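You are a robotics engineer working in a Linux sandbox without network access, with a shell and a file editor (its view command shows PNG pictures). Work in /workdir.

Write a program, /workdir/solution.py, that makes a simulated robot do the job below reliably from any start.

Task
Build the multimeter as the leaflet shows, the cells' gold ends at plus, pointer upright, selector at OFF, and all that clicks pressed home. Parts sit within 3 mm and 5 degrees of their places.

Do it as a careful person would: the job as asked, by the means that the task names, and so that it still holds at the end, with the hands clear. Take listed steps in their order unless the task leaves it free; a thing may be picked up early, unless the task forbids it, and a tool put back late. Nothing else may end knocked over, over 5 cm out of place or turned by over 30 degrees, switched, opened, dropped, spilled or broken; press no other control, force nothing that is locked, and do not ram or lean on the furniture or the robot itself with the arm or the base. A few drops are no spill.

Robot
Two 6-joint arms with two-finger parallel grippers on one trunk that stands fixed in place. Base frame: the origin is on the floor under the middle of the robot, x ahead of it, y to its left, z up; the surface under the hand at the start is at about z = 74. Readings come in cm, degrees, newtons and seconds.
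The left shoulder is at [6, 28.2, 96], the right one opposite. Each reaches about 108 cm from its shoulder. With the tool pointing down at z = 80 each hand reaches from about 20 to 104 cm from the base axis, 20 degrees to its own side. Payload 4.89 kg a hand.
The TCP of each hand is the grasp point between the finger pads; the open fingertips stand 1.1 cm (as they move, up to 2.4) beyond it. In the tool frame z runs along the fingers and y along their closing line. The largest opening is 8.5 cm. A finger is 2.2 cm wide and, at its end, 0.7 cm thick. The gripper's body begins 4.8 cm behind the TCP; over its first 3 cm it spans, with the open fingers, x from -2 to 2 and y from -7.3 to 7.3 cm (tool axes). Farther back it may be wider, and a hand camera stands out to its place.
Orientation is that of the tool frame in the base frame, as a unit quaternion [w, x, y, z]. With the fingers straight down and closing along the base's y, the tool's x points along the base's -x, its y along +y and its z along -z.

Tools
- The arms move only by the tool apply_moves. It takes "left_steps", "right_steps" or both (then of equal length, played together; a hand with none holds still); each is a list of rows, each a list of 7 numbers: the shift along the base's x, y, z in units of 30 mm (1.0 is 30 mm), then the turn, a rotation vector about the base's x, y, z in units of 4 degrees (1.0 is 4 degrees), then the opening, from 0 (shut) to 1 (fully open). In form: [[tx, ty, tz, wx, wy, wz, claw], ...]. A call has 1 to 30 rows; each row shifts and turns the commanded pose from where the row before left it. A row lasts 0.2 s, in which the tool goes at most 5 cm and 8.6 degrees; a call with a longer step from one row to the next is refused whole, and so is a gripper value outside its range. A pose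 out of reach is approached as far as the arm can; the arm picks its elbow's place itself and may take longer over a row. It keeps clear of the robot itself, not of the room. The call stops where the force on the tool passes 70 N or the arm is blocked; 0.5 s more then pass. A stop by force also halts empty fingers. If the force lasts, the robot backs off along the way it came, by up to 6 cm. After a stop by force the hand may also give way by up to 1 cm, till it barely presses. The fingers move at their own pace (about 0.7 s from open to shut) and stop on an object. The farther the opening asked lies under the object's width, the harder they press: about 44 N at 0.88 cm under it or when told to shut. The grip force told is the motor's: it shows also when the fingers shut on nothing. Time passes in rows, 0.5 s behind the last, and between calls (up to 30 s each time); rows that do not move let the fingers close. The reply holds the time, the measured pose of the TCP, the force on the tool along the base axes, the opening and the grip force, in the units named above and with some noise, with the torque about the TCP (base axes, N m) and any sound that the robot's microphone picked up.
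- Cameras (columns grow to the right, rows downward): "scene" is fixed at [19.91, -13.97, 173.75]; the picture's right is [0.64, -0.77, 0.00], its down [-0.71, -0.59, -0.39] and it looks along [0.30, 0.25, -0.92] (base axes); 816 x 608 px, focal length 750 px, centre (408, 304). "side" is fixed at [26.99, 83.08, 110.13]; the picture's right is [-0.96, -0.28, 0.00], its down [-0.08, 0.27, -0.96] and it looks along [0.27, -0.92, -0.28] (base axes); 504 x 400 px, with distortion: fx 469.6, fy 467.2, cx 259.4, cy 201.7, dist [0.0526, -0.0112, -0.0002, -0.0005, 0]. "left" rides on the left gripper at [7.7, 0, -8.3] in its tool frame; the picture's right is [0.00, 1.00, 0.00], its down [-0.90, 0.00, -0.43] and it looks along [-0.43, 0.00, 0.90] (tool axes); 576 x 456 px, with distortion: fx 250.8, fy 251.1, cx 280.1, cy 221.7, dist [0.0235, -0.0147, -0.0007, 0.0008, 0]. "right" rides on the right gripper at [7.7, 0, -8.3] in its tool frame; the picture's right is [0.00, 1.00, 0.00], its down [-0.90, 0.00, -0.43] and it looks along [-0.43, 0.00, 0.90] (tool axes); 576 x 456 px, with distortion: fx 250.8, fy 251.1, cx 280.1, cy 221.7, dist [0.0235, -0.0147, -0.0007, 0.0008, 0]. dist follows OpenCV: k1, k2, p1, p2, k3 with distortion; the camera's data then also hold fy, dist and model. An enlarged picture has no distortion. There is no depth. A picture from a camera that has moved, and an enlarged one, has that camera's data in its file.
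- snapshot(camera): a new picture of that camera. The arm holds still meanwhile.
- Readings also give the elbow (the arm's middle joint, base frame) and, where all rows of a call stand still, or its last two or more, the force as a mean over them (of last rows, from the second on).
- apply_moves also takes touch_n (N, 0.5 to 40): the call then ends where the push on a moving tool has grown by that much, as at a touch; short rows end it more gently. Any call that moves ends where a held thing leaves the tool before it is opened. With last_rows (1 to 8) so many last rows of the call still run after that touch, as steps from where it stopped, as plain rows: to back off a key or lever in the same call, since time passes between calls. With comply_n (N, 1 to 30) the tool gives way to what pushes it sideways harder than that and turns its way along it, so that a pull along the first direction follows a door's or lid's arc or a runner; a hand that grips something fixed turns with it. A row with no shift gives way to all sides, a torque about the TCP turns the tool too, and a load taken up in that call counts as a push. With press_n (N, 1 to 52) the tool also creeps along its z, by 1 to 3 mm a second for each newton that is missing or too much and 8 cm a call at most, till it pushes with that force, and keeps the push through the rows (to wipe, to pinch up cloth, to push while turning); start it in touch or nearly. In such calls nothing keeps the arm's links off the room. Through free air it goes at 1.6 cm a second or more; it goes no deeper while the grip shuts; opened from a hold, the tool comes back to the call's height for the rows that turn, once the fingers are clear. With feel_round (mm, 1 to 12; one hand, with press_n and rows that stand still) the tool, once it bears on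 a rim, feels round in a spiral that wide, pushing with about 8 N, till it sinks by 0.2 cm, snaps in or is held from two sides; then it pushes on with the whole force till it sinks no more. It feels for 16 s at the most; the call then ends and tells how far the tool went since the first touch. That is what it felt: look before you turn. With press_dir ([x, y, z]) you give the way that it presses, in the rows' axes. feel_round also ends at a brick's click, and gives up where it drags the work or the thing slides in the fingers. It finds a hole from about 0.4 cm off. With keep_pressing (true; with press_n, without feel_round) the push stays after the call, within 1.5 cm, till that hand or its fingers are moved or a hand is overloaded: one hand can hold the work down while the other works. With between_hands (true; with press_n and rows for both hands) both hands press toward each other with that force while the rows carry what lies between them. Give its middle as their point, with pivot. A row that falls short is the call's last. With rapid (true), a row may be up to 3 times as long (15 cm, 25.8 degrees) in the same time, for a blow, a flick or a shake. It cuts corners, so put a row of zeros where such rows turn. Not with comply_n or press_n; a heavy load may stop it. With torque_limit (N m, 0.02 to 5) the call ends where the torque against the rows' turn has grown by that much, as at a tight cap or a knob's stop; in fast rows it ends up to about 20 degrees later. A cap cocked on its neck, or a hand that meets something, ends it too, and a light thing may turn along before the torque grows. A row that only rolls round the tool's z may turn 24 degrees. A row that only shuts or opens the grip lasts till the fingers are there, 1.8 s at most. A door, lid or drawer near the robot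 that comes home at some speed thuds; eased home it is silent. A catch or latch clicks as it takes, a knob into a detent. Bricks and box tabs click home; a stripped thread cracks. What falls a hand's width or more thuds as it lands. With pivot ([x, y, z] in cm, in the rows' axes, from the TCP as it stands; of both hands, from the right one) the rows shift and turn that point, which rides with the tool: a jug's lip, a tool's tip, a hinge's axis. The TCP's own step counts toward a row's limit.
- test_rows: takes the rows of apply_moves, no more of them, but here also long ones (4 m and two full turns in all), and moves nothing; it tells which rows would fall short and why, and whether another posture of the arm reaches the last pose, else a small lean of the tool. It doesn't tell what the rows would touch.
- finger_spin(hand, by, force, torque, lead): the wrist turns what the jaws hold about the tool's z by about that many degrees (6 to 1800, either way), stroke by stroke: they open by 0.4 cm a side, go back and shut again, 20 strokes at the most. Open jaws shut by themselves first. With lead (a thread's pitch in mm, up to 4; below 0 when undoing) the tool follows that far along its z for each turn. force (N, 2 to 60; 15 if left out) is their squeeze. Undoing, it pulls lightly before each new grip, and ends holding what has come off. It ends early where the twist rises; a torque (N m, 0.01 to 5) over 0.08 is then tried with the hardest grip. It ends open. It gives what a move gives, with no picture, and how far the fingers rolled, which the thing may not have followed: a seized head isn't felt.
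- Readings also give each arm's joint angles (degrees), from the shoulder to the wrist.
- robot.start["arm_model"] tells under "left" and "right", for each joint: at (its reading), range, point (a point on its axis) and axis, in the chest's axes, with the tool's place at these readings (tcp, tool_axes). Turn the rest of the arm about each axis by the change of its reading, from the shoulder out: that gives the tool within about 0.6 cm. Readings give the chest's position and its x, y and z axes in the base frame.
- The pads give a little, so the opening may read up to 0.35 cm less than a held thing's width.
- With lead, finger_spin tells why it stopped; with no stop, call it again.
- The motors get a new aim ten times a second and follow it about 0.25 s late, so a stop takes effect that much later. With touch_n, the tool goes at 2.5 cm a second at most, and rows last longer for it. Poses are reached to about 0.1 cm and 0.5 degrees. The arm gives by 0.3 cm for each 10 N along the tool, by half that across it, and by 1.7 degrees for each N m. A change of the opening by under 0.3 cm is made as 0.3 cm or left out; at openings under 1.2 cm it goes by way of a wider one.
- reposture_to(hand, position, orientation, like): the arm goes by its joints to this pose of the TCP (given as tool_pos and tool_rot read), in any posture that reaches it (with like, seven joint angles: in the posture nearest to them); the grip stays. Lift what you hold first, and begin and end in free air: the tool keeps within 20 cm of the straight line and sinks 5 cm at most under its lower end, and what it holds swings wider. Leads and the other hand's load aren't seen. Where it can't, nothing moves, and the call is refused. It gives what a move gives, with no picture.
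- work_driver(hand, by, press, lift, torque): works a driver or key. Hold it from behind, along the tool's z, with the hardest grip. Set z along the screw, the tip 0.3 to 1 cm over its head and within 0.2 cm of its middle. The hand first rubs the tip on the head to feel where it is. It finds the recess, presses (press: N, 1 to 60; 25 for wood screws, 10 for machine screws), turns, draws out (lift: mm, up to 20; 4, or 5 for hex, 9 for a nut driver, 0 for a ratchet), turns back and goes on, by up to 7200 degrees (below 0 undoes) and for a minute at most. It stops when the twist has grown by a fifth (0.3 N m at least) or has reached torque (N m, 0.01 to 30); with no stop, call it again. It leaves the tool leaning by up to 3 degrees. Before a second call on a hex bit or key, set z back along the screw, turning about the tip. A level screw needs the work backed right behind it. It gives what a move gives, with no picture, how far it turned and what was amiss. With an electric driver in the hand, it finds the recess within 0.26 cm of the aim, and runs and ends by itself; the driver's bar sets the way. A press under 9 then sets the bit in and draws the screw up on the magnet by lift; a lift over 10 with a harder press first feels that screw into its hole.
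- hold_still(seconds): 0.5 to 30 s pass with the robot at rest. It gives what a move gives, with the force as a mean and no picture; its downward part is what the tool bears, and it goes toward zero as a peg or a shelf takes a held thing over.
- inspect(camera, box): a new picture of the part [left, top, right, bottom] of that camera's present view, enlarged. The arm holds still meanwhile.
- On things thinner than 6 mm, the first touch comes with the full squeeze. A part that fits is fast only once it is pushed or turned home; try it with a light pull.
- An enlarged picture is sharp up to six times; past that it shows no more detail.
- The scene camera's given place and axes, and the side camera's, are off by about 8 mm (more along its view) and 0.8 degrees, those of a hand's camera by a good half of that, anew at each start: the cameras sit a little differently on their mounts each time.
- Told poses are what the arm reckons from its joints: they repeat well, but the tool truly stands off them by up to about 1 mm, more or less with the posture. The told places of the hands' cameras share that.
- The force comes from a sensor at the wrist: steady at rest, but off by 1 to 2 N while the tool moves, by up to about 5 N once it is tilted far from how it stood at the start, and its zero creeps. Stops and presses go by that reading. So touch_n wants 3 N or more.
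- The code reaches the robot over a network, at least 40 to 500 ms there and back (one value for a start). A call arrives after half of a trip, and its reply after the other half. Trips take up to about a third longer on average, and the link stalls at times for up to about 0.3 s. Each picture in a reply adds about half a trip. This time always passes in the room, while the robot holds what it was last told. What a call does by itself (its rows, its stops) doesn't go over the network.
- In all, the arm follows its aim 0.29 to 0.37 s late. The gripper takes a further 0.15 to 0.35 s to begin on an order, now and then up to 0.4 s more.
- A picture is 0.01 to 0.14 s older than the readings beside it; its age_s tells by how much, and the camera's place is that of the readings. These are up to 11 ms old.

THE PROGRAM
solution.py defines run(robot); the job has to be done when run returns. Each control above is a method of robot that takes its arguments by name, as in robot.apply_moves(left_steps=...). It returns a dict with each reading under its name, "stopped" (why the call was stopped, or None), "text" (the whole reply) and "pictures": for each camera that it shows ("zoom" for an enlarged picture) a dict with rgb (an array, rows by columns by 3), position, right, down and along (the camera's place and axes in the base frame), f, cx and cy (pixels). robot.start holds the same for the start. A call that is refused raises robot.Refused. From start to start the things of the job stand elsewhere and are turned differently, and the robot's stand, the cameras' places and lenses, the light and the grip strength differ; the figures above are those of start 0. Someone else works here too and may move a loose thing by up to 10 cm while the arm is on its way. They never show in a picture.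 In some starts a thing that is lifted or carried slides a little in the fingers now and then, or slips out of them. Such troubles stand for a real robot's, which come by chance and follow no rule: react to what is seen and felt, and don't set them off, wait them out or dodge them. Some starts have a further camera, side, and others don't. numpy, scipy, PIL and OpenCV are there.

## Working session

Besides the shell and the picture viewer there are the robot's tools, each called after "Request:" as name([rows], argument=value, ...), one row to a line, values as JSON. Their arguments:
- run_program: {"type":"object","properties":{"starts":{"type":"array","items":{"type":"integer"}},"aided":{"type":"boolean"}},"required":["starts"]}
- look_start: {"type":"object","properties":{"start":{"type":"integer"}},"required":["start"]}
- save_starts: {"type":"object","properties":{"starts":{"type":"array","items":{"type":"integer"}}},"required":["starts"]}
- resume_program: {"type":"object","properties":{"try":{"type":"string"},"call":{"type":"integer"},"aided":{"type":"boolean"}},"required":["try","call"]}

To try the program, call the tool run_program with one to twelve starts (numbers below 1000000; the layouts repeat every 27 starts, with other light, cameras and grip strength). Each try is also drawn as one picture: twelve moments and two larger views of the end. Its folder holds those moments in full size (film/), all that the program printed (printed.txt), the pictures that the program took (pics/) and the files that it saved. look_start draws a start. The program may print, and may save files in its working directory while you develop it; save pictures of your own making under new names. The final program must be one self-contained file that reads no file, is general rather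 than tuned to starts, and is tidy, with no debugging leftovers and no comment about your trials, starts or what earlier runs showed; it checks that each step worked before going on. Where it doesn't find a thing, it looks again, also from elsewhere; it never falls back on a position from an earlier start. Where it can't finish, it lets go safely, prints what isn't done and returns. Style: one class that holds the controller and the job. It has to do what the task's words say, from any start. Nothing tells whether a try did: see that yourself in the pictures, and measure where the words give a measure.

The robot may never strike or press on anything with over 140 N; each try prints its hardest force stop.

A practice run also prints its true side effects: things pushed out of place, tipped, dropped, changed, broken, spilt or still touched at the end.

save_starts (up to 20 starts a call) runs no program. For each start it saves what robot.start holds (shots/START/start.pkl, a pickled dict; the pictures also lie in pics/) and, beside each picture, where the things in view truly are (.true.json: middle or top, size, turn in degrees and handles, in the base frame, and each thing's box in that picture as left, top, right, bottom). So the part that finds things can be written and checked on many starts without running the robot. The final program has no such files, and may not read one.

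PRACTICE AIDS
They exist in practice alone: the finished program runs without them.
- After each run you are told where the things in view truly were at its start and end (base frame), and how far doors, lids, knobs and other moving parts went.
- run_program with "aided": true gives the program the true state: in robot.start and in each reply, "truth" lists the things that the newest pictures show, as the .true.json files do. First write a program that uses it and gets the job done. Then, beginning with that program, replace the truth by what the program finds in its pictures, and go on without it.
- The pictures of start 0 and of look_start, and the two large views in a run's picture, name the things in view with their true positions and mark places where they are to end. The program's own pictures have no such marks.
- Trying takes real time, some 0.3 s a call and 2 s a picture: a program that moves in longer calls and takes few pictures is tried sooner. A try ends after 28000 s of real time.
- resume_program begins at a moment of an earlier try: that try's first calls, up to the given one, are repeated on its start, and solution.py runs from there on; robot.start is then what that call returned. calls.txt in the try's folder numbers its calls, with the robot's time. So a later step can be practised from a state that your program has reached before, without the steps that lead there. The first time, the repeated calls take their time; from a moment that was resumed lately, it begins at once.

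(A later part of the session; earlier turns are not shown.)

```bash
cd /workdir; cat src/b_kit.py
```

```text
# ---------------------------------------------------------------- the kit and the bench

MAT, TABLE, WOOD, RED, BLUE, GOLD, ORANGE, GREEN, WHITE, STEEL, GREY, SLATE, DARK, BLACK = range(14)
PAIR = (-1, 1)


def around(middle, width):
    return middle - width / 2, middle + width / 2


def disc(tone, diameter, z, at=(0, 0)):
    return rod(tone, diameter, around(z, 0.01), at, flat=True)


def cradle(tone, x, y, gap, width, bed, top):
    """A U-shaped holder for something that lies along x."""
    return [box(tone, around(x, 0.42), around(y, gap), (0.1, bed), 0.03)] + [
        box(tone, around(x, 0.6), (y + s * gap / 2, y + s * width / 2), (0.1, top), 0.04) for s in PAIR]


def case_solids():
    solids = [box(DARK, 12.3, 17.0, (0.01, 0.4))] + walls(DARK, 12.4, 17.1, 0.2, (0.01, 1.0))
    solids += walls(DARK, 5.4, 2.3, 0.24, (0.1, 1.0), (0, -4.52)) + walls(DARK, 4.16, 2.56, 0.24, (0.1, 0.9), (0, 4.6))
    solids += [box(STEEL, around(x, 0.2), around(-6.85, 0.9), (0.1, 1.9)) for x in (-5.39, 0, 5.39)]
    for s in PAIR:
        solids += [box(DARK, 12.1, around(2.755 * s, 0.22), (0.1, 0.9))]
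        for at, shoulder, top in (((4.7 * s, 0), 1.18, 1.9), ((4.4 * s, 6.6), 2.18, 2.9)):
            solids += [rod(DARK, 0.8, (0.1, shoulder), at, 0.02), rod(DARK, 0.41, (0.1, top), at, 0.14)]
        for x in (0.8, 4.6):
            solids += cradle(DARK, s * x, -6.85, 1.52, 2.12, 0.64, 1.57)
    return solids


def board_solids():
    solids = [box(GREEN, 10.4, 4.2, (0, 0.31), 0.02), rod(STEEL, 0.6, (0.1, 3.3), (-0.3, 0), 0.15),
              rod(WHITE, 1.93, (0.1, 0.71), (-3.1, -1.0)), disc(GREEN, 1.48, 0.71, (-3.1, -1.0))]
    solids += walls(WHITE, 1.93, 1.93, 0.22, (0.1, 0.71), (2.7, 0))
    solids += [disc(GOLD, 0.26, 0.31, (1.55 * np.sin(a) - 0.3, 1.55 * np.cos(a))) for a in np.radians(range(0, 360, 20))]
    return solids + [part for x in (-4.65, -2.25) for part in cradle(STEEL, x, 1.2, 0.7, 1.32, 0.7, 1.05)]


def bench_solids():
    """The mat with its wooden holders, and the tray, peg board and spools beside it."""
    solids = [box(MAT, 66, (-19.5, 13.5), (-0.9, 0), 0.15), box(WOOD, around(-25.5, 6.5), (-7.4, 5.3), (-0.1, 0.33)),
              box(WOOD, (-28.1, -12.95), around(-14, 3.14), (-0.1, 0.35)),
              box(WOOD, (10.3, 27.55), around(-15.5, 2.74), (-0.1, 0.35)),
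              box(WOOD, (35.7, 56), (-9.7, -1.9), (-0.9, -0.45))]
    solids += walls(WOOD, 20.3, 22, 0.45, (-0.9, 2.65), (45.85, 9.1))
    for s in PAIR:
        solids += [box(WOOD, around(2.5 * s - 25.5, 0.8), (-7.2, 5.2), (-0.8, 1.28), 0.08),
                   rod(WOOD, 1.8, (0.1, 1.2), (23.5 + 2.5 * s, -15.5)), rod(WOOD, 1.6, (-0.8, 3.3), (42.9 + 3.9 * s, -6.3)),
                   rod(ORANGE, 5.1, (-0.9, -0.65), (41.9 + 3.9 * s, -16.1)), rod(STEEL, 4.3, (-0.8, 3.6), (41.9 + 3.9 * s, -16.1)),
                   rod(ORANGE, 5.1, (3.5, 3.8), (41.9 + 3.9 * s, -16.1))]
        solids += cradle(WOOD, 15.05 + 1.2 * s, -15.5, 0.72, 1.26, 0.8, 1.15)
        for x in (-25, -16):
            solids += cradle(WOOD, x + 1.6 * s, -14, 1.52, 2.08, 0.89, 1.64)
    return solids


def jack_solids(tone):
    return [rod(tone, 1.4, (0.7, 1.9), bevel=0.08), rod(GOLD, 0.77, (0, 1.0), bevel=0.12), disc(BLACK, 0.42, 1.9)]


def room_solids(bench, leaflet):
    """All that stands fixed: the bench, the table under it, the leaning leaflet and the robot's trunk."""
    ground = stack([box(MAT, 66, (-19.5, 13.5), (-6, -0.01)), box(TABLE, 160, (-24, 50), (-6, -0.9))])
    return joined([placed(SHAPES['bench'].solids, bench), placed(ground, bench),
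                   placed(stack([box(WHITE, 80, (0, 12), (0, 31))]), leaflet @ frame(axes=turn(X, -30))),
                   stack([box(DARK, (-20, 14), 66, (0, 106))])])


CELL = shape([rod(BLUE, 1.45, (-2.5, 1.0), bevel=0.03), rod(GOLD, 1.45, (1.0, 2.38), bevel=0.03),
              rod(STEEL, 0.56, (2.0, 2.5), bevel=0.03)])
SHAPES = dict(
    case=shape(case_solids(), 0.25),
    first_cell=CELL, second_cell=CELL,
    movement=shape([box(GREY, 3.6, 1.98, (0, 1.6), 0.08), rod(GOLD, 0.4, (1.0, 2.68), (0, -0.4), 0.1)]
                   + [box(ORANGE, 1.78, around(0.99 * s, 0.01), (0.42, 1.2), flat=True) for s in PAIR]),
    battery=shape([box(RED, 4.8, 1.7, (0, 2.6), 0.1)], 0.15),
    board=shape(board_solids(), 0.15),
    trimmer=shape([box(BLUE, 1.4, 1.4, (0, 1.3), 0.06), rod(STEEL, 0.6, (1.0, 2.98), bevel=0.14)], 0.1),
    buzzer=shape([rod(BLACK, 1.4, (0, 1.4), bevel=0.08), disc(STEEL, 0.25, 1.4)], 0.1),
    fuse=shape([rod(WHITE, 0.56, (-1.5, 1.5))] + [rod(STEEL, 0.6, (s, 1.58 * s), bevel=0.03) for s in PAIR], 0.1),
    rotor=shape([rod(WHITE, 2.46, (0, 1.2))] + [disc(BLACK, 0.65, z) for z in (-0.001, 1.2)]),
    scale=shape([box(WHITE, 10.4, 4.4, (0, 0.25), 0.02), disc(BLACK, 0.64, 0.25, (0, -1.4))]
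                + [disc(BLACK, 0.5, 0.25, (4.4 * s, 1.0)) for s in PAIR], 0.15),
    pointer=shape([rod(RED, 1.3, (0, 0.9), bevel=0.03), box(RED, 0.15, (0, 3.3), (0.16, 0.29))], 0.1),
    panel=shape([box(BLACK, 11.7, 5.2, (0, 3.2), 0.03), disc(RED, 1.92, 3.2, (4.6, 1.3)), disc(BLACK, 1.92, 3.2, (4.6, -1.3))]
                + [disc(BLACK, 0.72, 3.2, (x, 0)) for x in (-0.3, 2.7)], 0.2),
    window=shape(walls(GREY, 11.7, 5.2, 0.24, (0, 4.38), bevel=0.02) + [box(GREY, 11.3, 4.8, (4.1, 4.3))], 0.25),
    cover=shape([box(DARK, 11.7, 5.2, (0, 3.2), 0.03), box(DARK, 4.7, 1.2, (1.0, 4.3), 0.08)], 0.2),
    red_jack=shape(jack_solids(RED), 0.1),
    black_jack=shape(jack_solids(BLACK), 0.1),
    wheel=shape([rod(GOLD, 1.7, (0, 1.4), bevel=0.1), disc(BLACK, 0.65, -0.001)], 0.1),
    selector=shape([rod(SLATE, 3.4, (0, 1.1), bevel=0.08), box(SLATE, 0.9, 3.15, (0.5, 2.12), 0.08),
                    box(WHITE, 0.21, (0.3, 1.5), around(2.12, 0.01), flat=True)]),
    bench=shape(bench_solids(), 0.5))


# ---------------------------------------------------------------- the gripper

FULL_WIDTH = 8.53
CAMERA = np.array([7.7, 0, -8.3])


def tip_reach(width):
    """How far the fingertips stand beyond the TCP at this opening."""
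    return np.sqrt(5.749 ** 2 - (width / 2 - 0.57) ** 2) - 3.35


def pad_solids(width):
    tip = tip_reach(width)
    return [box(tone, 2.2, (s * (width / 2 + a), s * (width / 2 + b)), (tip - 3.75, tip), (0, 0.5, 0))
            for s in PAIR for tone, a, b in ((BLACK, 0, 0.155), (GREY, 0.155, 0.655))]


def gripper_solids(width):
    tip, inner = tip_reach(width), width / 2
    solids = pad_solids(width)
    for s in PAIR:
        solids += [box(BLACK, 1.6, (s * (inner + 0.6), s * (inner + 1.3)), (tip - 4.5, tip - 0.6)),
                   box(BLACK, 2.8, (s * (inner + 0.4), s * (inner + 2.6)), (tip - 6.0, tip - 3.4))]
    return solids + [box(BLACK, 4, 2 * (4.9 + 0.28 * width), (-8.5, -4.6)), rod(BLACK, 8.4, (-24, -6.5)),
                     box(BLACK, (-5.6, 0), 4, (-12.5, -8.3))]


def camera_solid():
    return box(BLACK, (5.6, 10.6), 4.4, (-13, -7.4))
```

```bash
cd /workdir; cat src/c_fit.py
```

```text
# ---------------------------------------------------------------- fitting models to pictures

FINE = (0.14, 0.1, 0.07, 0.05, 0.04)


def pixels(view, points):
    local = (points - view.pose[:3, 3]) @ view.pose[:3, :3]
    return local[..., :2] / np.maximum(local[..., 2:], 1e-3) * view.focal + view.centre


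def rays_through(view, spots):
    local = (np.asarray(spots, float) - view.centre) / view.focal
    return np.concatenate([local, np.ones_like(local[..., :1])], -1) @ view.pose[:3, :3].T


def within(view, spots, margin=2):
    return ((spots > margin) & (spots < np.array(view.image.shape[1::-1]) - 1 - margin)).all(-1)


def sample(image, spots):
    flat = spots.reshape(len(spots), -1, 2).astype('f4')
    values = cv2.remap(image, flat, None, cv2.INTER_LINEAR, borderMode=cv2.BORDER_REPLICATE)
    return values.reshape(spots.shape[:-1] + image.shape[2:])


def outline(model, pose, view, screens):
    """The model's edges as this view sees them: points, the directions across and along them, and
    their tones. Screens are other solids that may hide them."""
    edge, eye = model.edges, carry(inverse(pose), view.pose[:3, 3])
    sight = unit(eye - edge.core)
    first, second = np.sum(edge.one * sight, 1), np.sum(edge.two * sight, 1)
    across = unit(np.cross(edge.tangent, sight))
    across[(np.sum(across * (edge.one + edge.two), 1) < 0) & ~edge.flank] *= -1
    rim = (first * second < 0) | edge.flank
    points = edge.core + edge.radius[:, None] * np.where(rim[:, None], across, unit(edge.one + edge.two))
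    keep = ((np.maximum(first, second) > 0.05) | edge.flank) & (np.abs(np.sum(edge.tangent * sight, 1)) < 0.97)
    seen = Record(points=carry(pose, points), across=across @ pose[:3, :3].T, along=edge.tangent @ pose[:3, :3].T,
                  rim=rim, print=np.sum(edge.one * edge.two, 1) > 0.9, tone=edge.tone)
    seen = chosen(seen, keep & within(view, pixels(view, seen.points), 4))
    eye = view.pose[:3, 3]
    own = placed(chosen(model.solids, ~model.solids.flat), pose)
    rays = seen.points + 0.04 * seen.across * seen.rim[:, None] - eye
    clear = depths(own, eye, rays).min(0) > 1 - 0.12 / np.linalg.norm(rays, axis=1)
    if screens is not None and len(screens.half):
        for side in (-0.06, 0.06):
            rays = seen.points + side * seen.across - eye
            clear &= depths(screens, eye, rays).min(0) > 1 - 0.25 / np.linalg.norm(rays, axis=1)
    return chosen(seen, clear)


def edge_offsets(view, seen, window):
    """How far across each model edge the picture's edge lies, and how distinct that is (0 to 1)."""
    pixel = np.median((seen.points - view.pose[:3, 3]) @ view.pose[:3, 2]) / view.focal
    window = max(window, 2.5 * pixel)
    step = max(0.8 * pixel, window / 14)
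    offsets = np.arange(-np.ceil(window / step) - 2, np.ceil(window / step) + 3) * step
    points = (seen.points[:, None, None] + offsets[:, None, None] * seen.across[:, None, None]
              + np.array([-2, 0, 2])[:, None] * pixel * seen.along[:, None, None])
    colours = sample(view.image, pixels(view, points)).mean(2)
    contrast = np.linalg.norm(colours[:, 2:] - colours[:, :-2], axis=2)
    left, middle, right = contrast[:, :-2], contrast[:, 1:-1], contrast[:, 2:]
    offsets = offsets[2:-2]
    strength = middle / (colours[:, 2:-2].mean(2) + 25)
    merit = np.sqrt(strength) * np.exp(-(offsets / window) ** 2) * ((middle >= left) & (middle > right))
    best = np.arange(len(merit)), merit.argmax(1)
    between = 0.5 * (right - left)[best] / np.maximum((2 * middle - left - right)[best], 1e-6)
    distinct = np.clip((strength[best] - 0.035) / 0.15, 0, 1) * (merit[best] > 0)
    return offsets[best[1]] + np.clip(between, -0.5, 0.5) * step, distinct, pixel


def nudged(pose, change, about):
    """The pose after a small shift and a small turn (radians) about a point, in the base's axes."""
    return shifted(turned(pose, Rotation.from_rotvec(change[3:]).as_matrix(), about), change[:3])


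def robust_solve(rows, offsets, weights, scale, stiffness, pull):
    """Least squares that plays down outliers, with springs that pull the unknowns toward given values."""
    change = np.zeros(rows.shape[1])
    for spread in (3 * scale, 2 * scale, scale, scale):
        trust = weights / (1 + ((offsets - rows @ change) / spread) ** 2) ** 2 / (3 * scale) ** 2
        change = np.linalg.solve(rows.T @ (rows * trust[:, None]) + stiffness,
                                 rows.T @ (offsets * trust) + stiffness @ pull)
    return change


def slides(view, seen, reach, count):
    """The shifts across the line of sight that lay these edges best on the picture's edges."""
    if len(seen.points) < 3:
        return []
    spots = pixels(view, seen.points)
    normals = unit(pixels(view, seen.points + 0.01 * seen.across) - spots)
    depth = np.median((seen.points - view.pose[:3, 3]) @ view.pose[:3, 2])
    radius = reach * view.focal / depth
    step = max(1.5, radius / 20)
    image = np.log(cv2.GaussianBlur(view.image, (0, 0), 0.6 * step) + 25)
    line = np.arange(-radius, radius + step, step)
    shifts = np.stack(np.meshgrid(line, line), -1).reshape(-1, 1, 2)
    few = slice(None, None, 1 + len(spots) // 250)
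    ahead, behind = (sample(image, spots[few] + s * step * normals[few] + shifts) for s in PAIR)
    merit = np.minimum(np.linalg.norm(ahead - behind, axis=2), 0.5).mean(1)
    merit *= 1 - 0.1 * np.sum(shifts[:, 0] ** 2, 1) / radius ** 2
    merit = merit.reshape(len(line), -1).astype('f4')
    peaks = np.flatnonzero(merit >= cv2.dilate(merit, np.ones((3, 3), 'u1')))
    best = peaks[np.argsort(-merit.flat[peaks])[:count]]
    return list(shifts[best, 0] @ view.pose[:3, :2].T * depth / view.focal)


def body(model, pose, give=(5, 60), axes=np.eye(3)):
    """A model to be fitted. Give tells how far it may be off, in cm and degrees along the given axes."""
    shift, spin = (np.ones(3) * amount for amount in give)
    stiffness = np.zeros((6, 6))
    stiffness[:3, :3] = axes / shift ** 2 @ axes.T
    stiffness[3:, 3:] = axes / np.radians(spin) ** 2 @ axes.T
    return Record(model=model, pose=pose, expected=pose, stiffness=stiffness, match=0.0, count=0)


def rig(views, give=(0.001, 0.001)):
    """Views whose cameras are off by the same unknown amount. Each may carry fixed bodies as marks."""
    return Record(views=[Record(**vars(view)) for view in views], offset=np.eye(4),
                  stiffness=np.diag(np.repeat([give[0], np.radians(give[1])], 3) ** -2.0))


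def adjust(bodies, rigs, windows, screens=None):
    """Fits bodies and cameras together to the edges in the pictures, in ever narrower windows.
    Each body's match is then the share of its edges that the pictures show where they should be."""
    size = 6 * (len(bodies) + len(rigs))
    for window in windows:
        rows, offsets, weights, hits = [np.zeros((0, size))], [[]], [[]], [[[]] for _ in bodies]
        middles = [carry(b.pose, b.model.middle) for b in bodies]
        solids = [placed(chosen(b.model.solids, ~b.model.solids.flat), b.pose) for b in bodies]
        for r, cameras in enumerate(rigs, len(bodies)):
            for view in cameras.views:
                for k, thing in enumerate(bodies + getattr(view, 'marks', [])):
                    others = [s for j, s in enumerate(solids) if j != k] + [view.hand] + [screens] * (screens is not None)
                    seen = outline(thing.model, thing.pose, view, joined(others) if k < len(bodies) else None)
                    if len(seen.points) < 3:
                        continue
                    offset, distinct, pixel = edge_offsets(view, seen, window)
                    row = np.zeros((len(offset), size))
                    lever = np.cross(seen.points - view.pose[:3, 3], seen.across)
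                    row[:, 6 * r:6 * r + 6] = -np.hstack([seen.across @ view.pose[:3, :3], lever @ view.pose[:3, :3]])
                    if k < len(bodies):
                        row[:, 6 * k:6 * k + 6] = np.hstack([seen.across, np.cross(seen.points - middles[k], seen.across)])
                        hits[k].append(((np.abs(offset) < 0.025 + 0.6 * pixel) & (distinct > 0.1))[seen.rim | seen.print])
                    rows.append(row)
                    offsets.append(offset)
                    weights.append(distinct * np.where(seen.rim | seen.print, 1, 0.3) / (1 + (pixel / 0.03) ** 2))
        stiffness, pull = np.zeros((size, size)), []
        for k, item in enumerate(bodies + rigs):
            stiffness[6 * k:6 * k + 6, 6 * k:6 * k + 6] = item.stiffness
        for thing, middle in zip(bodies, middles):
            pull += [carry(thing.expected, thing.model.middle) - middle,
                     np.radians(rotation_vector(thing.expected[:3, :3] @ thing.pose[:3, :3].T))]
        for cameras in rigs:
            pull += [-cameras.offset[:3, 3], -np.radians(rotation_vector(cameras.offset[:3, :3]))]
        change = robust_solve(np.vstack(rows), np.concatenate(offsets), np.concatenate(weights), max(window / 3, 0.012),
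                              stiffness, np.concatenate(pull)).reshape(-1, 6)
        for thing, middle, step, hit in zip(bodies, middles, change, hits):
            thing.pose, hit = nudged(thing.pose, step, middle), np.concatenate(hit)
            thing.match, thing.count = hit.sum() / (len(hit) + 3), len(hit)
        for cameras, step in zip(rigs, change[len(bodies):]):
            step = nudged(np.eye(4), step, np.zeros(3))
            cameras.offset = cameras.offset @ step
            for view in cameras.views:
                view.pose = view.pose @ step


def lock_on(thing, view, screens, reach):
    """The best of several fits of a body to one view, begun where it is and at the likeliest shifts."""
    seen, fits = outline(thing.model, thing.pose, view, joined([screens, view.hand])), []
    for shift in [0 * Z] + slides(view, seen, reach, 3):
        fits.append(Record(**{**vars(thing), 'pose': shifted(thing.pose, shift)}))
        adjust(fits[-1:], [rig([view])], FINE, screens)
    return max(fits, key=lambda fit: fit.match)


def agreement(model, pose, views):
    """The mean distinctness of the picture's edges right where the model has its edges."""
    marks = []
    for view in views:
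        seen = outline(model, pose, view, None)
        offset, distinct, pixel = edge_offsets(view, seen, 0.04)
        marks.append(distinct * np.exp(-(offset / (0.01 + 0.5 * pixel)) ** 2))
    return np.concatenate(marks).mean()


def mount_from_pads(views):
    """How a hand's camera sits off its told place, from pictures of its own finger pads."""
    best = None
    for depth in np.linspace(-1.2, 1.2, 9):
        pads, first = views[0].marks[0], Record(**{**vars(views[0]), 'pose': views[0].pose @ frame(depth * Z)})
        start = frame(depth * Z - slides(first, outline(pads.model, pads.pose, first, None), 1.2, 1)[0] @ first.pose[:3, :3])
        cameras = rig(views, (0.5, 0.7))
        for view in cameras.views:
            view.pose = view.pose @ start
        adjust([], [cameras], (0.15, 0.1, 0.07, 0.05, 0.04, 0.03))
        merit = np.mean([agreement(view.marks[0].model, view.marks[0].pose, [view]) for view in cameras.views])
        if best is None or merit > best[0]:
            best = merit, start @ cameras.offset
    return best
```

```bash
cd /workdir; cat src/d_find.py
```

```text
# ---------------------------------------------------------------- finding things by colour and shape

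# Per tone: log brightness, log red/green and log blue/green relative to the mat, then their spreads.
COLOURS = np.array([
    [-0.22, 0.00, 0.00, 0.33, 0.028, 0.036], [-0.45, -0.21, 0.01, 0.38, 0.036, 0.040],
    [-0.40, 0.13, -0.13, 0.42, 0.045, 0.060], [-0.90, 1.00, 0.05, 0.55, 0.260, 0.130],
    [-0.48, -0.62, 0.78, 0.50, 0.200, 0.200], [-0.05, 0.15, -0.90, 0.55, 0.100, 0.330],
    [-0.50, 0.60, -0.45, 0.45, 0.170, 0.150], [-0.27, -0.75, -0.22, 0.45, 0.200, 0.110],
    [0.38, -0.06, 0.14, 0.24, 0.040, 0.055], [0.00, -0.07, 0.14, 0.45, 0.040, 0.055],
    [-0.30, -0.07, 0.15, 0.36, 0.035, 0.050], [-0.40, -0.10, 0.11, 0.33, 0.035, 0.045],
    [-0.75, -0.11, 0.08, 0.34, 0.035, 0.055], [-1.15, -0.06, 0.13, 0.38, 0.050, 0.090]], 'f4')
LEANING = [turn(Y, a) @ Z for a in (32, 90, 148)]
FACES = [Z, -Z, X, Y, -Y]
# Per kind: the directions in the part that may point up, and after how many degrees of yaw it looks the same.
RESTS = dict(
    case=[(Z, 360)], board=[(Z, 360)], scale=[(Z, 360)], panel=[(Z, 360)], cover=[(Z, 180)], window=[(Z, 180)],
    battery=[(Z, 180), (Y, 180), (X, 180)],
    first_cell=[(turn(Y, a) @ Z, 360) for a in (68, 90, 112)] + [(Z, 1), (-Z, 1)],
    fuse=[(X, 180), (turn(Y, 70) @ Z, 360)],
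    movement=[(up, 360) for up in FACES],
    selector=[(Z, 360), (-Z, 180)] + [(turn(axis, a) @ Z, 360) for axis in (X, Y) for a in (-32, 32)] + [(X, 360)],
    rotor=[(Z, 1), (turn(Y, 35) @ Z, 360), (X, 180)],
    trimmer=[(Z, 90)] + [(turn(Y, a) @ Z, 360) for a in (30, 62, 90, 115)],
    pointer=[(Z, 360), (-Z, 360)] + [(turn(axis, a) @ Z, 360) for axis in (X, Y) for a in (-28, 28)]
    + [(unit(s * X + 0.2 * Y), 360) for s in PAIR],
    wheel=[(Z, 1), (-Z, 1)] + [(up, 360) for up in LEANING], buzzer=[(Z, 1), (-Z, 1)] + [(up, 360) for up in LEANING],
    red_jack=[(-Z, 1)] + [(turn(Y, a) @ Z, 360) for a in (60, 90, 120)])
RESTS.update(black_jack=RESTS['red_jack'], second_cell=RESTS['first_cell'])
# Parts are told apart within these groups, the large ones first.
LOOKALIKES = (('case',), ('board',), ('scale',), ('panel', 'cover', 'window'), ('battery',), ('first_cell',),
              ('second_cell',), ('selector', 'movement', 'rotor'), ('trimmer',), ('wheel',),
              ('red_jack', 'pointer'), ('black_jack', 'buzzer'), ('fuse',))


def colour_features(colours):
    logs = np.log(colours + 4.0)
    return np.stack([logs[..., 1], logs[..., 0] - logs[..., 1], logs[..., 2] - logs[..., 1]], -1)


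def mat_colour(view, tint):
    """The features of the lit mat in this view, given the mat's tint in this camera."""
    features = colour_features(view.image[::4, ::4].reshape(-1, 3))
    for tone, gain in ((MAT, 0), (TABLE, 0.25)):
        alike = np.linalg.norm(features[:, 1:] - tint - COLOURS[tone, 1:3], axis=1) < 0.05
        if alike.mean() > 0.03:
            return np.r_[np.percentile(features[alike, 0], 70) + gain, tint]
    return np.r_[np.percentile(features[:, 0], 90), tint]


def evidence(view, spots):
    """For each spot how well its colour suits each tone (-1 to 1), and how unlike the bench it is (0 to 1)."""
    features = colour_features(sample(view.image, spots)) - view.white.astype('f4')
    noise = 1 + 0.5 * np.clip(-features[..., :1] - 0.5, 0, 1.5) * np.array([0, 1, 1], 'f4')
    distance = np.linalg.norm((features[..., None, :] - COLOURS[:, :3]) / COLOURS[:, 3:] / noise[..., None, :], axis=-1)
    ground = distance[..., :RED].min(-1)
    return np.clip((np.minimum(ground, 3.8)[..., None] - distance) / 1.2, -1, 1), np.clip((ground - 2) / 1.5, 0, 1)


def level_grid(pose, xs, ys, z):
    return carry(pose, np.stack([*np.meshgrid(xs, ys), np.full((len(ys), len(xs)), z)], -1))


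def first_hits(solids, eye, rays):
    """The distance and the tone of what each ray meets first; tone -1 where it meets nothing."""
    flat = rays.reshape(-1, 3)
    aim, sight = unit(unit(flat).mean(0)), solids.centre - eye
    size = np.degrees(np.arcsin(np.minimum(np.linalg.norm(solids.half, axis=1) / np.linalg.norm(sight, axis=1), 1)))
    solids = chosen(solids, angle_between(sight, aim) - size < angle_between(flat, aim).max())
    if not len(solids.half):
        return np.full(rays.shape[:-1], np.inf), np.full(rays.shape[:-1], -1)
    found = depths(solids, eye, flat)
    distance = found.min(0)
    return distance.reshape(rays.shape[:-1]), np.where(distance < np.inf, solids.tone[found.argmin(0)], -1).reshape(rays.shape[:-1])


def find_mat(views):
    """The bench's pose, from the mat: a redder rectangle on the green table."""
    xs, ys = np.arange(10, 100, 0.5), np.arange(-60, 60, 0.5)
    ground = level_grid(np.eye(4), xs, ys, 74.9)
    total, count = np.zeros(ground.shape[:2] + (3,)), np.zeros(ground.shape[:2] + (1,))
    for view in views:
        spots = pixels(view, ground)
        shown = within(view, spots) & (first_hits(view.hand, view.pose[:3, 3], ground - view.pose[:3, 3])[1] < 0)
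        features = colour_features(sample(view.image, spots))
        total += (features - np.median(features[shown], 0)) * shown[..., None]
        count += shown[..., None]
    redness = np.clip(total / np.maximum(count, 1), -0.15, 0.15)[..., 1].astype('f4')
    local = np.stack(np.meshgrid(*[np.arange(-40, 40.1, 0.5)] * 2), -1)
    best = None
    for yaw in np.arange(-114, -65, 1.5):
        x, y = np.moveaxis(local @ turn(Z, yaw)[:2, :2], -1, 0)
        border = np.maximum(np.abs(x) - 33, np.abs(y + 3) - 16.5)
        merit = cv2.filter2D(redness, -1, (-np.sign(border) * (np.abs(border) < 2.2)).astype('f4'), borderType=cv2.BORDER_CONSTANT)
        if best is None or merit.max() > best[0]:
            best = merit.max(), frame(ground.reshape(-1, 3)[merit.argmax()], turn(Z, yaw))
    return best[1]


def find_leaflet(views, bench):
    """The pose of the leaflet's lower edge: where the table turns white behind the mat."""
    xs, best = np.arange(-25, 31, 0.5), None
    for yaw, y in itertools.product(np.arange(-8, 8.1, 1), np.arange(14, 24, 0.25)):
        foot = bench @ frame((0, y, -0.9), turn(Z, yaw))
        points, merit = level_grid(foot, xs, (-1.2, -0.4, 0.4), 0), 0
        for view in views:
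            spots = pixels(view, points)
            light = np.log(sample(view.image, spots).min(-1) + 10)
            merit += np.clip(light[2] - light[:2].max(0), 0, 0.5)[within(view, spots).all(0)].sum()
        if best is None or merit > best[0]:
            best = merit, foot
    return best[1]


def mat_tint(views, bench):
    points = level_grid(bench, np.arange(-31, 31, 0.5), np.arange(-18, 12, 0.5), 0).reshape(-1, 1, 3)
    found = np.concatenate([colour_features(sample(v.image, pixels(v, points)))[within(v, pixels(v, points))] for v in views])
    tints = found[found[:, 0] > np.percentile(found[:, 0], 40), 1:]
    tint = np.median(tints, 0)
    for _ in range(3):
        tint = tints[np.linalg.norm(tints - tint, axis=1) < 0.06].mean(0)
    return tint


def colour_maps(view, points, known):
    """Evidence on a grid of points. Where known solids show, their colours count for no other thing."""
    eye, spots = view.pose[:3, 3], pixels(view, points)
    suits, strange = evidence(view, spots)
    distance, tone = first_hits(joined([known, view.hand]), eye, points - eye)
    taken = cv2.dilate((tone >= RED).astype('u1'), np.ones((3, 3), 'u1')) > 0
    suits[taken] = np.minimum(suits[taken], -0.4)
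    strange[taken] = 0
    return Record(suits=suits, strange=strange, shown=within(view, spots), distance=distance, rays=points - eye, eye=eye)


def seen_from_above(views, bench, known, height, step):
    """The views merged on a level grid: how well each point suits each tone, and whether something
    unknown lies there. The floor beyond the table's edge and thin slivers are left out."""
    ys = np.arange(-26, 20, step)
    points = level_grid(bench, np.arange(-43, 43, step), ys, height)
    total, weight = np.zeros(points.shape[:2] + (len(COLOURS) + 1,), 'f4'), np.zeros(points.shape[:2], 'f4')
    for view in views:
        rows, columns = np.nonzero(within(view, pixels(view, points)))
        if len(rows):
            part = np.s_[rows.min():rows.max() + 1, columns.min():columns.max() + 1]
            maps = colour_maps(view, points[part], known)
            share = maps.shown * unit(maps.rays)[..., 2] ** 12 * view.focal
            total[part] += share[..., None] * np.dstack([np.maximum(maps.suits, 0), maps.strange])
            weight[part] += share
    total /= np.maximum(weight, 1e-6)[..., None]
    floor = (((total[..., -1] > 0.3) | (weight == 0)) & (ys < -19.5)[:, None]).astype('u1')
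    floor = cv2.morphologyEx(floor, cv2.MORPH_OPEN, np.ones((1, int(14 / step)), 'u1'))
    total[cv2.dilate(floor, np.ones((5, 3), 'u1')) > 0] = 0
    strange = cv2.morphologyEx(np.ascontiguousarray(total[..., -1]), cv2.MORPH_OPEN, np.ones((2, 2), 'u1'))
    return Record(points=points, suits=total[..., :-1] * (strange > 0.1)[..., None], strange=strange)


def unexplained(views, bench, known):
    """Posts that stand for whatever the views show besides the known solids."""
    above = seen_from_above(views, bench, known, 0.6, 0.4)
    spots = above.points[::2, ::2][above.strange[::2, ::2] > 0.5]
    return stack([rod(BLACK, 1.0, (z - 1.5, z + 1.5), (x, y)) for x, y, z in [(0, 0, 0), *spots]])


def likely_places(models, views, bench, known):
    """The points on and around the mat where most of these parts' colours gather."""
    first = next(iter(models))
    step, shy = (0.2, 0.6) if models[first].radius < 4 else (0.5, 0.4)
    height = dict(board=1.6, scale=1.5, panel=3.4, cover=3.4, window=3.4).get(first, 0.6)
    above, places = seen_from_above(views, bench, known, height, step), []
    for kind, model in models.items():
        suits = 0.6 * above.suits[..., model.bulk.tone] + 0.4 * above.suits[..., np.unique(model.solids.tone)].max(-1)
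        inner = 0.8 * np.sqrt(np.prod(np.sort(np.ptp(model.skin, axis=0))[1:]) / np.pi) * (0.6 if kind == 'pointer' else 1)
        reach = int((model.radius + 1) / step) + 1
        radius = step * np.hypot(*np.mgrid[-reach:reach + 1, -reach:reach + 1])
        core, ring = (radius < inner).astype('f4'), (np.abs(radius - model.radius - 0.6) < 0.4).astype('f4')
        merit = cv2.filter2D(suits, -1, core / core.sum()) - shy * cv2.filter2D(above.strange, -1, ring / ring.sum())
        for _ in range(len(models) + 2):
            row, column = np.unravel_index(merit.argmax(), merit.shape)
            if merit[row, column] > 0.06 and all(np.linalg.norm(above.points[row, column] - p) > 0.6 * model.radius for p in places):
                places.append(above.points[row, column])
            cv2.circle(merit, (int(column), int(row)), int(max(model.radius, 1.5) / step), -1, -1)
    return places


def facing_grid(view, point, half, step):
    """A square grid through the point that faces the camera."""
    line = np.arange(-int(half / step), int(half / step) + 1) * step
    axes = swing(view.pose[:3, 2], unit(point - view.pose[:3, 3])) @ view.pose[:3, :3]
    return level_grid(frame(point, axes), line, line, 0)


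def grid_step(model):
    return np.clip(model.radius / 22, 0.07, 0.3)


def surround(tones, step):
    cover = (tones >= 0).astype('u1')
    near, far = (cv2.dilate(cover, cv2.getStructuringElement(cv2.MORPH_ELLIPSE, (2 * n + 1,) * 2))
                 for n in (1, 2 + int(0.25 / step)))
    return far > near


def colour_match(model, pose, views, known):
    """How well the pictures' colours bear out this pose: 1 at best, below 0 if they speak against it."""
    total = weight = 0
    step, middle = grid_step(model), carry(pose, model.middle)
    for view in views:
        if within(view, pixels(view, middle), -0.5 * view.focal * model.radius / np.linalg.norm(middle - view.pose[:3, 3])):
            maps = colour_maps(view, facing_grid(view, middle, model.radius + 0.5, step), known)
            distance, tones = first_hits(placed(model.solids, pose), maps.eye, maps.rays)
            inside = (tones >= 0) & maps.shown & (distance < maps.distance + 0.02)
            ring = surround(tones, step) & maps.shown
            if inside.sum() > 0.3 * (tones >= 0).sum() and ring.any():
                suits = np.take_along_axis(maps.suits, np.maximum(tones, 0)[..., None], 2)[..., 0]
                share = inside.sum() * view.focal / np.linalg.norm(middle - maps.eye)
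                rarity = np.bincount(tones[inside])[tones[inside]] ** -0.4
                total += share * (np.average(suits[inside], weights=rarity) - 1.5 * maps.strange[ring].mean())
                weight += share
    return total / weight if weight else -1.0


def resting(model, pose, known):
    """The pose lowered or raised till the model lies on the known solids. Walls beside it don't count."""
    skin, middle = carry(pose, model.skin[::1 + len(model.skin) // 1500]), carry(pose, model.middle)
    eye = middle + 900 * Z
    rays = skin + 0.2 * unit((middle - skin) * (1, 1, 0)) - eye
    floors = eye[2] + depths(nearby(known, middle, model.radius + 6), eye, rays) * rays[:, 2]
    lifts = (floors - skin[:, 2])[floors < middle[2] + 0.9]
    return shifted(pose, np.clip(lifts.max(initial=-9), -6, 3) * Z)


def lying_flat(model, pose, known):
    """The pose with the part's nearest face or flank turned down onto what is under it."""
    nearest = pose[:3, np.argmax(np.abs(pose[2, :3]))]
    rolls = model.bulk.round and abs(pose[2, 2]) < 0.7
    spin = swing(pose[:3, 2], unit(pose[:3, 2] * (1, 1, 0))) if rolls else swing(nearest * np.sign(nearest[2]), Z)
    return resting(model, turned(pose, spin, carry(pose, model.middle)), known)


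def guesses(model, rests, point, view, known, slack):
    """Three poses near the point whose pictures would best resemble this view."""
    step = grid_step(model)
    margin = int(slack / step) + 1
    points = facing_grid(view, point, model.radius + 0.5 + margin * step, step)
    maps = colour_maps(view, points, known)
    suits, strange = np.where(maps.shown[..., None], maps.suits, 0), maps.strange * maps.shown
    rays, found = maps.rays[margin:-margin, margin:-margin], []
    for up, period in rests:
        for yaw in np.arange(0, period, 6 if model.radius > 4 else 12 if model.radius > 1.6 and up[2] > 0.99 else 18):
            axes = turn(Z, yaw) @ swing(up, Z)
            pose = frame(point - axes @ model.middle, axes)
            tones = first_hits(placed(model.solids, pose), maps.eye, rays)[1]
            merit = -0.7 * cv2.matchTemplate(strange, surround(tones, step).astype('f4'), cv2.TM_CCORR)
            for tone in np.unique(tones[tones >= 0]):
                merit += cv2.matchTemplate(suits[..., tone], (tones == tone).astype('f4'), cv2.TM_CCORR)
            row, column = np.unravel_index(merit.argmax(), merit.shape)
            middle = points[row + len(rays) // 2, column + len(rays) // 2]
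            found.append((merit.max(), shifted(pose, middle - point)))
    poses = []
    for _, pose in sorted(found, key=lambda guess: -guess[0]):
        if len(poses) < 3 and all(np.linalg.norm(rotation_vector(pose[:3, :3] @ p[:3, :3].T)) > 25 for p in poses):
            poses.append(pose)
    return poses


def on_ground(model, pose, eye, known):
    """The pose moved along the line of sight till the model lies on the known solids."""
    sight = carry(pose, model.middle) - eye
    for _ in range(2):
        pose = shifted(pose, sight / sight[2] * (resting(model, pose, known)[2, 3] - pose[2, 3]))
    return pose


def rate(model, pose, views, known, flat=False):
    """Fits a pose to the views and rates it by colours and edges."""
    large = model.radius > 4
    give = ((0.5, 0.5, 0.02), (0.1, 0.1, 20)) if flat else ((0.5, 0.5, 0.15), (3, 3, 10)) if large else ((0.35, 0.35, 0.2), 20)
    fit = body(model, pose, give)
    adjust([fit], [rig(views)], (0.5,) * large + (0.3, 0.2) + FINE[:-1], nearby(known, middle_of(fit), model.radius + 6))
    fit.flat, fit.merit = flat, 0.5 * colour_match(model, fit.pose, views, known) + 0.5 * fit.match
    return fit


def settle(fit, views, known):
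    """The fit made again with the part lying flat, unless it plainly leans."""
    flat = rate(fit.model, lying_flat(fit.model, fit.pose, known), views, known, True)
    return flat if flat.merit > fit.merit - 0.1 else fit


def right_way_round(fit, views, known):
    """Tries the part turned over and turned round, and keeps the way that shows most of its edges."""
    fits, about = [fit], carry(fit.pose, fit.model.bulk.centre)
    for axis in fit.pose[:3, :3].T[2 * (fit.model.radius > 4):]:
        pose = turned(fit.pose, turn(axis, 180), about)
        fits.append(rate(fit.model, resting(fit.model, pose, known) if fit.flat else pose, views, known, fit.flat))
    best = max(other.merit for other in fits)
    return max(fits, key=lambda other: (other.merit > best - 0.08, other.count * (other.match - 0.45)))


def recognise(model, rests, point, views, known, slack=0.5):
    """The best fit of a part near the point, with the views that show the place best, or None."""
    views = [v for v in views if within(v, pixels(v, point), -60 * (model.radius > 4))]
    if not views:
        return None

    def worth(view):
        maps = colour_maps(view, facing_grid(view, point, model.radius, model.radius / 4), known)
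        clear = maps.shown & (maps.distance > 1 - 1.2 / np.linalg.norm(point - maps.eye))
        return clear.mean() ** 3 * unit(point - maps.eye)[2] ** 2 * np.sqrt(view.focal / np.linalg.norm(point - maps.eye))

    views = sorted(views, key=worth, reverse=True)[:4]
    poses = guesses(model, rests, point, views[0], known, slack + 0.45 * model.radius)
    fits = [rate(model, on_ground(model, pose, views[0].pose[:3, 3], known), views, known) for pose in poses]
    return Record(**vars(max(fits, key=lambda fit: fit.merit)), views=views)


def middle_of(thing):
    return carry(thing.pose, thing.model.middle)


def overlap(one, other):
    return gaps(placed(one.model.solids, one.pose), carry(other.pose, other.model.skin)).min() < -0.3 or (
        np.linalg.norm(middle_of(one) - middle_of(other)) < 0.5 * min(one.model.radius, other.model.radius))


def tell_apart(models, views, bench, known):
    """Finds parts that resemble each other, giving each the place that suits them all best."""
    places, options = likely_places(models, views, bench, known), []
    for kind, model in models.items():
        fits = []
        for point in places:
            if len(models) > 1 or not any(fit.merit > 0.75 for fit in fits):
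                fits += filter(None, [recognise(model, RESTS[kind], point, views, known)])
        options.append([(kind, fit) for fit in fits if fit.merit > 0.33] + [None])
    choices = (dict(filter(None, choice)) for choice in itertools.product(*options))
    choice = next(choice for choice in sorted(choices, key=lambda choice: -sum(fit.merit for fit in choice.values()))
                  if not any(overlap(a, b) for a, b in itertools.combinations(choice.values(), 2)))
    return {kind: right_way_round(settle(fit, fit.views, known), fit.views, known) for kind, fit in choice.items()}
```

```bash
cd /workdir; cat src/e_plan.py
```

```text
# ---------------------------------------------------------------- the arms

def arm_chain(start, side):
    model = start['arm_model'][side]
    chest = frame(start['chest position'], np.array(start['chest axes']).T)
    real = np.linalg.norm(model['axis'], axis=1) > 0.5
    return Record(real=real, at=np.array(model['at'])[real], limits=np.array(model['range'])[real],
                  points=carry(chest, model['point'])[real], axes=unit(np.array(model['axis'])[real] @ chest[:3, :3].T),
                  tool=tool_pose(start, side))


def tool_pose(readings, side):
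    return frame(readings[side + '_tool_pos'], Rotation.from_quat(np.roll(readings[side + '_tool_rot'], -1)).as_matrix())


def posture(chain, angles):
    pose, points, axes = np.eye(4), [], []
    spins = Rotation.from_rotvec(np.radians(angles - chain.at)[:, None] * chain.axes).as_matrix()
    for point, axis, spin in zip(chain.points, chain.axes, spins):
        points.append(carry(pose, point))
        axes.append(pose[:3, :3] @ axis)
        pose = pose @ frame(point - spin @ point, spin)
    return Record(angles=angles, points=np.array(points), axes=np.array(axes), tool=pose @ chain.tool)


def posture_for(chain, tool, seed=None):
    """The posture that brings the hand to this pose, well inside the joints' ranges, or None."""
    angles = np.array(chain.at if seed is None else seed)
    for _ in range(14):
        arm = posture(chain, angles)
        pointing = arm.tool[:3, 2]
        error = np.r_[tool[:3, 3] - arm.tool[:3, 3], 20 * np.cross(pointing, tool[:3, 2])]
        if np.linalg.norm(error) < 0.2:
            roll = rotation_vector(tool[:3, :3] @ arm.tool[:3, :3].T) @ arm.axes[5]
            angles[5] = (angles[5] + roll + 180) % 360 - 180
            inside = (angles > chain.limits[:, 0] + 8) & (angles < chain.limits[:, 1] - 8)
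            return posture(chain, angles) if inside.all() and angles[2] > 20 and 12 < angles[4] < 168 else None
        tipping = arm.axes[:5] - np.outer(arm.axes[:5] @ pointing, pointing)
        rates = np.hstack([np.cross(arm.axes[:5], arm.tool[:3, 3] - arm.points[:5]), 20 * tipping])
        step = np.degrees(np.linalg.solve(rates @ rates.T + np.eye(5), rates @ error))
        angles[:5] += step / max(1, np.abs(step).max() / 25)
    return None


def limbs(arm):
    """Rods that cover an arm from its elbow to its wrist."""
    corners = [*arm.points[2:5], carry(arm.tool, -24 * Z)]
    rods = [placed(stack([rod(BLACK, 11, (-5, np.linalg.norm(b - a) + 5))]), frame(a, swing(Z, unit(b - a))))
            for a, b in zip(corners, corners[1:])]
    return joined(rods)


@functools.lru_cache(None)
def probes(width, spare):
    """Points on the gripper as it closes by so much a side on this width, and the extra room each needs."""
    tip, outer = tip_reach(width), width / 2 + spare + 0.655
    points = [skin_of(box(0, 2.2, (s * width / 2, s * outer), span), step)
              for s in PAIR for span, step in (((tip - 1.5, tip), 0.28), ((tip - 3.75, tip - 2), 0.6))]
    points += [skin_of(solid, max(0.6, 0.15 * (tip - solid.centre[2])))
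               for solid in gripper_solids(width + 2 * spare)[4:] + [camera_solid()]]
    points = np.concatenate(points)
    return Record(points=points, room=np.clip(0.1 * (tip - 2 - points[:, 2]), 0, 1))


def clearance(arm, width, spare, solids):
    """The least gap between the solids and an arm with its gripper."""
    hand = probes(round(width, 2), spare)
    corners = np.array([(arm.points[2] + arm.points[3]) / 2, *arm.points[3:5], carry(arm.tool, -24 * Z)])
    spine = np.linspace(corners[:-1], corners[1:], 4).reshape(-1, 3)
    close = nearby(solids, carry(arm.tool, -8 * Z), 19)
    return min((gaps(close, carry(arm.tool, hand.points)).min(0, initial=9) - hand.room).min(), gaps(solids, spine).min() - 6.5)


# ---------------------------------------------------------------- choosing how to take a part

def grip(x, y, z, closing=Y, spin=0):
    """A block within a part that can be pinched. Its patch lies midway between the pads."""
    block, axes = box(0, x, y, z), swing(Y, closing)
    half, axes = np.abs(block.half @ axes), turn(Z, spin) @ axes
    patch = np.stack(np.meshgrid(*[spaced(h, max(0.08, h / 12)) for h in half * (1, 0, 1)]), -1).reshape(-1, 3)
    return Record(axes=axes, width=2 * half[1], patch=patch @ axes.T + block.centre)


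def cylinder_grips(diameter, span):
    return [grip(0, diameter, span), grip(0.8 * diameter, 0.8 * diameter, span, Z)]


def block_grips(x, y, z, closings):
    return [grip(x, y, z, closing) for closing in closings]


GRIPS = dict(
    first_cell=[grip(0, 1.45, (-2.4, 2.3)), grip(0.5, 0.5, 5.0, Z)], movement=block_grips(3.6, 1.98, (0, 1.6), (X, Y)),
    battery=block_grips(4.8, 1.7, (0, 2.6), (X, Y)), board=[grip(10.4, 4.2, (0, 0.3))],
    trimmer=[grip(1.4, 1.4, (0, 1.3)), grip(0, 0.6, (1.3, 2.9))], buzzer=cylinder_grips(1.4, (0, 1.4)),
    fuse=[grip(0, 0.58, 3.1), grip(0.5, 0.5, 3.16, Z)], rotor=cylinder_grips(2.46, (0, 1.2)),
    scale=[grip(10.4, 4.4, (0, 0.25))], panel=[grip(11.7, 5.2, (0, 3.2))], window=[grip(11.7, 5.2, (0, 4.38))],
    pointer=[grip(0, 1.3, (0, 0.9), Y, spin) for spin in range(0, 180, 15)] + [grip(1, 1, (0, 0.9), Z)],
    cover=[grip(4.7, 1.2, (3.2, 4.3)), grip(11.7, 5.2, (0, 3.2))], wheel=cylinder_grips(1.7, (0, 1.4)),
    red_jack=[grip(0, 1.4, (0.7, 1.9)), grip(0.6, 0.6, (0, 1.9), Z)],
    selector=[grip(0.9, 3.15, (1.1, 2.12), X)] + [grip(0, 3.4, (0, 1.1), Y, spin) for spin in range(0, 180, 30)])
GRIPS.update(second_cell=GRIPS['first_cell'], black_jack=GRIPS['red_jack'])
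# How many turns about its z leave a part as it was.
FOLDS = dict(first_cell=24, second_cell=24, fuse=24, buzzer=24, rotor=24, wheel=24, red_jack=24, black_jack=24,
             trimmer=4, battery=2, window=2, cover=2)
SPARE = 0.2


def symmetries(kind):
    count = FOLDS.get(kind, 1)
    spins = [frame(axes=turn(Z, 360 / count * k)) for k in range(count)]
    return np.array(spins + [spin @ frame(axes=turn(X, 180)) for spin in spins if kind == 'fuse'])


def lean_cost(axes):
    """What it costs to lean the tool and to tip its closing line."""
    lean = np.degrees(np.arccos(np.clip(-axes[..., 2, 2], -1, 1)))
    skew = np.degrees(np.arcsin(np.minimum(np.abs(axes[..., 2, 1]), 1)))
    return np.where((lean < 77) & (skew < 40), 0.4 * (lean / 70) ** 2 + 0.002 * lean + 0.5 * (skew / 30) ** 2, np.inf)


def room_cost(gap):
    return np.where(gap > 0.04, 1.2 * np.clip(1 - gap / 0.24, 0, 1) ** 2, np.inf)


def tip_gaps(solids, poses, width, spare, swell=0.0):
    """The gap between the solids and the fingers' ends, for many poses of the tool."""
    tip, across = tip_reach(width) + swell, np.array([0, 0.5, 1]) * (spare + 0.655) + width / 2
    points = np.array([(x * (1.1 + swell), s * y, tip - z) for s in PAIR for y in across
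                       for z, xs in ((0, np.linspace(-1, 1, 7)), (0.7, PAIR), (1.5, PAIR)) for x in xs])
    found = [np.zeros(0)]
    for first in range(0, len(poses), 128):
        some = poses[first:first + 128]
        spots = (points @ some[:, :3, :3].transpose(0, 2, 1) + some[:, None, :3, 3]).reshape(-1, 3)
        middle = spots.mean(0)
        close = nearby(solids, middle, np.linalg.norm(spots - middle, axis=1).max() + 0.4)
        found.append(gaps(close, spots).min(0, initial=1).reshape(len(some), -1).min(1))
    return np.concatenate(found)


def pinches(model, grasp, axes):
    """Poses of the tool, in the part's frame and with these axes, that pinch the part firmly, with their costs."""
    centre = grasp.patch.mean(0)
    local = (grasp.patch - centre) @ axes
    wide, deep = local[:, 0].max(), local[:, 2].max()
    depth = np.array([0.15, 0.25, 0.35, 0.45, 0.55, 0.7, 0.85, 1.0, 1.2, 1.5, 1.9])
    x, z = (v.reshape(-1, 1) for v in np.meshgrid(np.linspace(-1, 1, 15) * (wide + 0.7), depth[depth < 2 * deep + 0.75] - deep))
    inside = np.minimum(z - local[:, 2], 1.1 - np.abs(local[:, 0] - x))
    share = np.clip(inside / 0.1, 1e-6, 1)
    share /= share.sum(1, keepdims=True)
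    touch = share @ local
    spread = np.sqrt(12 * np.maximum(share @ np.sum(local ** 2, 1) - np.sum(touch ** 2, 1), 0))
    firm = np.clip(inside.max(1) / 0.45, 0, 1) * np.minimum(0.15 + spread, 1)
    cost = (1.6 * (1 - firm) ** 2 + 0.06 * np.linalg.norm(touch @ axes.T + centre - model.middle, axis=1)
            + 0.12 * np.abs(x[:, 0] - touch[:, 0]))
    holds = np.array([frame(centre + axes @ (u, 0, v - tip_reach(grasp.width)), axes) for u, v in zip(x[:, 0], z[:, 0])])
    pads = stack(gripper_solids(grasp.width + 0.1)[:4])
    pads.half = pads.half + (0.06, 0, 0.06)
    keep = [k for k in np.flatnonzero(firm > 0.2) if gaps(pads, carry(inverse(holds[k]), model.skin)).min() > 0]
    return holds[keep], cost[keep]


def plan_transfer(kind, pose, goals_for, solids, chains):
    """The cheapest way for one hand to take the part from its pose to one of the goals, or None.
    For each grip, goals_for gives the part's possible poses, their costs and a weight for leaning there."""
    model, starts, options = SHAPES[kind], pose @ symmetries(kind), []
    solids = chosen(solids, ~solids.flat)
    for grasp in GRIPS[kind]:
        goals, costs, weight = goals_for(grasp)
        for slant in range(0, 360, 10):
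            axes = grasp.axes @ turn(Y, slant)
            leans = lean_cost(starts[:, :3, :3] @ axes), costs + weight * lean_cost(goals[:, :3, :3] @ axes)
            options.append((sum(lean.min() for lean in leans), grasp, axes, (starts, goals), leans))
    best = Record(cost=8.0)
    for bound, grasp, axes, ends, leans in sorted(options, key=lambda option: option[0]):
        if bound > best.cost - 0.15:
            break
        holds, own = pinches(model, grasp, axes)
        tables = []
        for poses, lean in zip(ends, leans):
            table = np.full((len(holds), len(poses)), np.inf)
            floor = own + sum(t.min(1) for t in tables) + (0 if tables else leans[1].min())
            rows, columns = np.nonzero(floor[:, None] + lean < best.cost)
            table[rows, columns] = lean[columns] + room_cost(tip_gaps(solids, poses[columns] @ holds[rows], grasp.width, SPARE))
            tables.append(table)
        totals = own + sum(table.min(1) for table in tables)
        for k, side, flip in itertools.product(np.argsort(totals)[:3], chains, (0, 180)):
            if totals[k] < best.cost - 0.05:
                hold = holds[k] @ frame(axes=turn(Z, flip))
                take, put = (best_stance(chains[side], poses, hold, lean, table[k], grasp.width, solids)
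                             for poses, lean, table in zip(ends, leans, tables))
                if own[k] + take.cost + put.cost < best.cost:
                    best = Record(cost=own[k] + take.cost + put.cost, side=side, hold=hold, width=grasp.width, take=take, put=put)
    return best if best.cost < 8 else None


def best_stance(chain, poses, hold, leans, bounds, width, solids):
    """Of the part's equivalent poses, the one where the whole arm holds it most at ease."""
    best = Record(cost=np.inf)
    order = np.argsort(bounds + 0.02 * (poses @ hold)[:, 0, 0] + 0.02)
    for k in order[:12]:
        if bounds[k] >= best.cost - 0.03:
            continue
        arm = posture_for(chain, poses[k] @ hold)
        if arm and posture_for(chain, shifted(arm.tool, 6 * Z), arm.angles):
            gap = clearance(arm, width, SPARE, solids)
            across = max(0, -arm.tool[1, 3] * np.sign(chain.points[0, 1]))
            cost = leans[k] + room_cost(gap) + 0.15 * (arm.angles[5] / 170) ** 2 + 0.01 * across
            if cost < best.cost:
                best = Record(cost=cost, part=poses[k], arm=arm, gap=gap)
    return best


def free_spot(bench, solids, near):
    """A roomy place on the mat, not far from the given point."""
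    points = level_grid(bench, np.arange(-28, 29), np.arange(-15, 8), 0).reshape(-1, 3)
    standing = chosen(solids, ~solids.flat & (solids.tone > TABLE))
    room = np.min([gaps(standing, points + height * Z).min(0) for height in (0.2, 2.5)], 0)
    return points[np.argmax(np.minimum(room, 5.5) - 0.03 * np.linalg.norm(points - near, axis=1))]


def rests_at(model, spot, axes):
    """The poses, one for each heading, in which a part turned this way just clears the mat at the spot."""
    place = -axes @ model.middle * (1, 1, 0) + (0.04 - (model.skin @ axes.T)[:, 2].min()) * Z
    return [frame(spot, turn(Z, yaw)) @ frame(place, axes) for yaw in range(0, 360, 30)]
```

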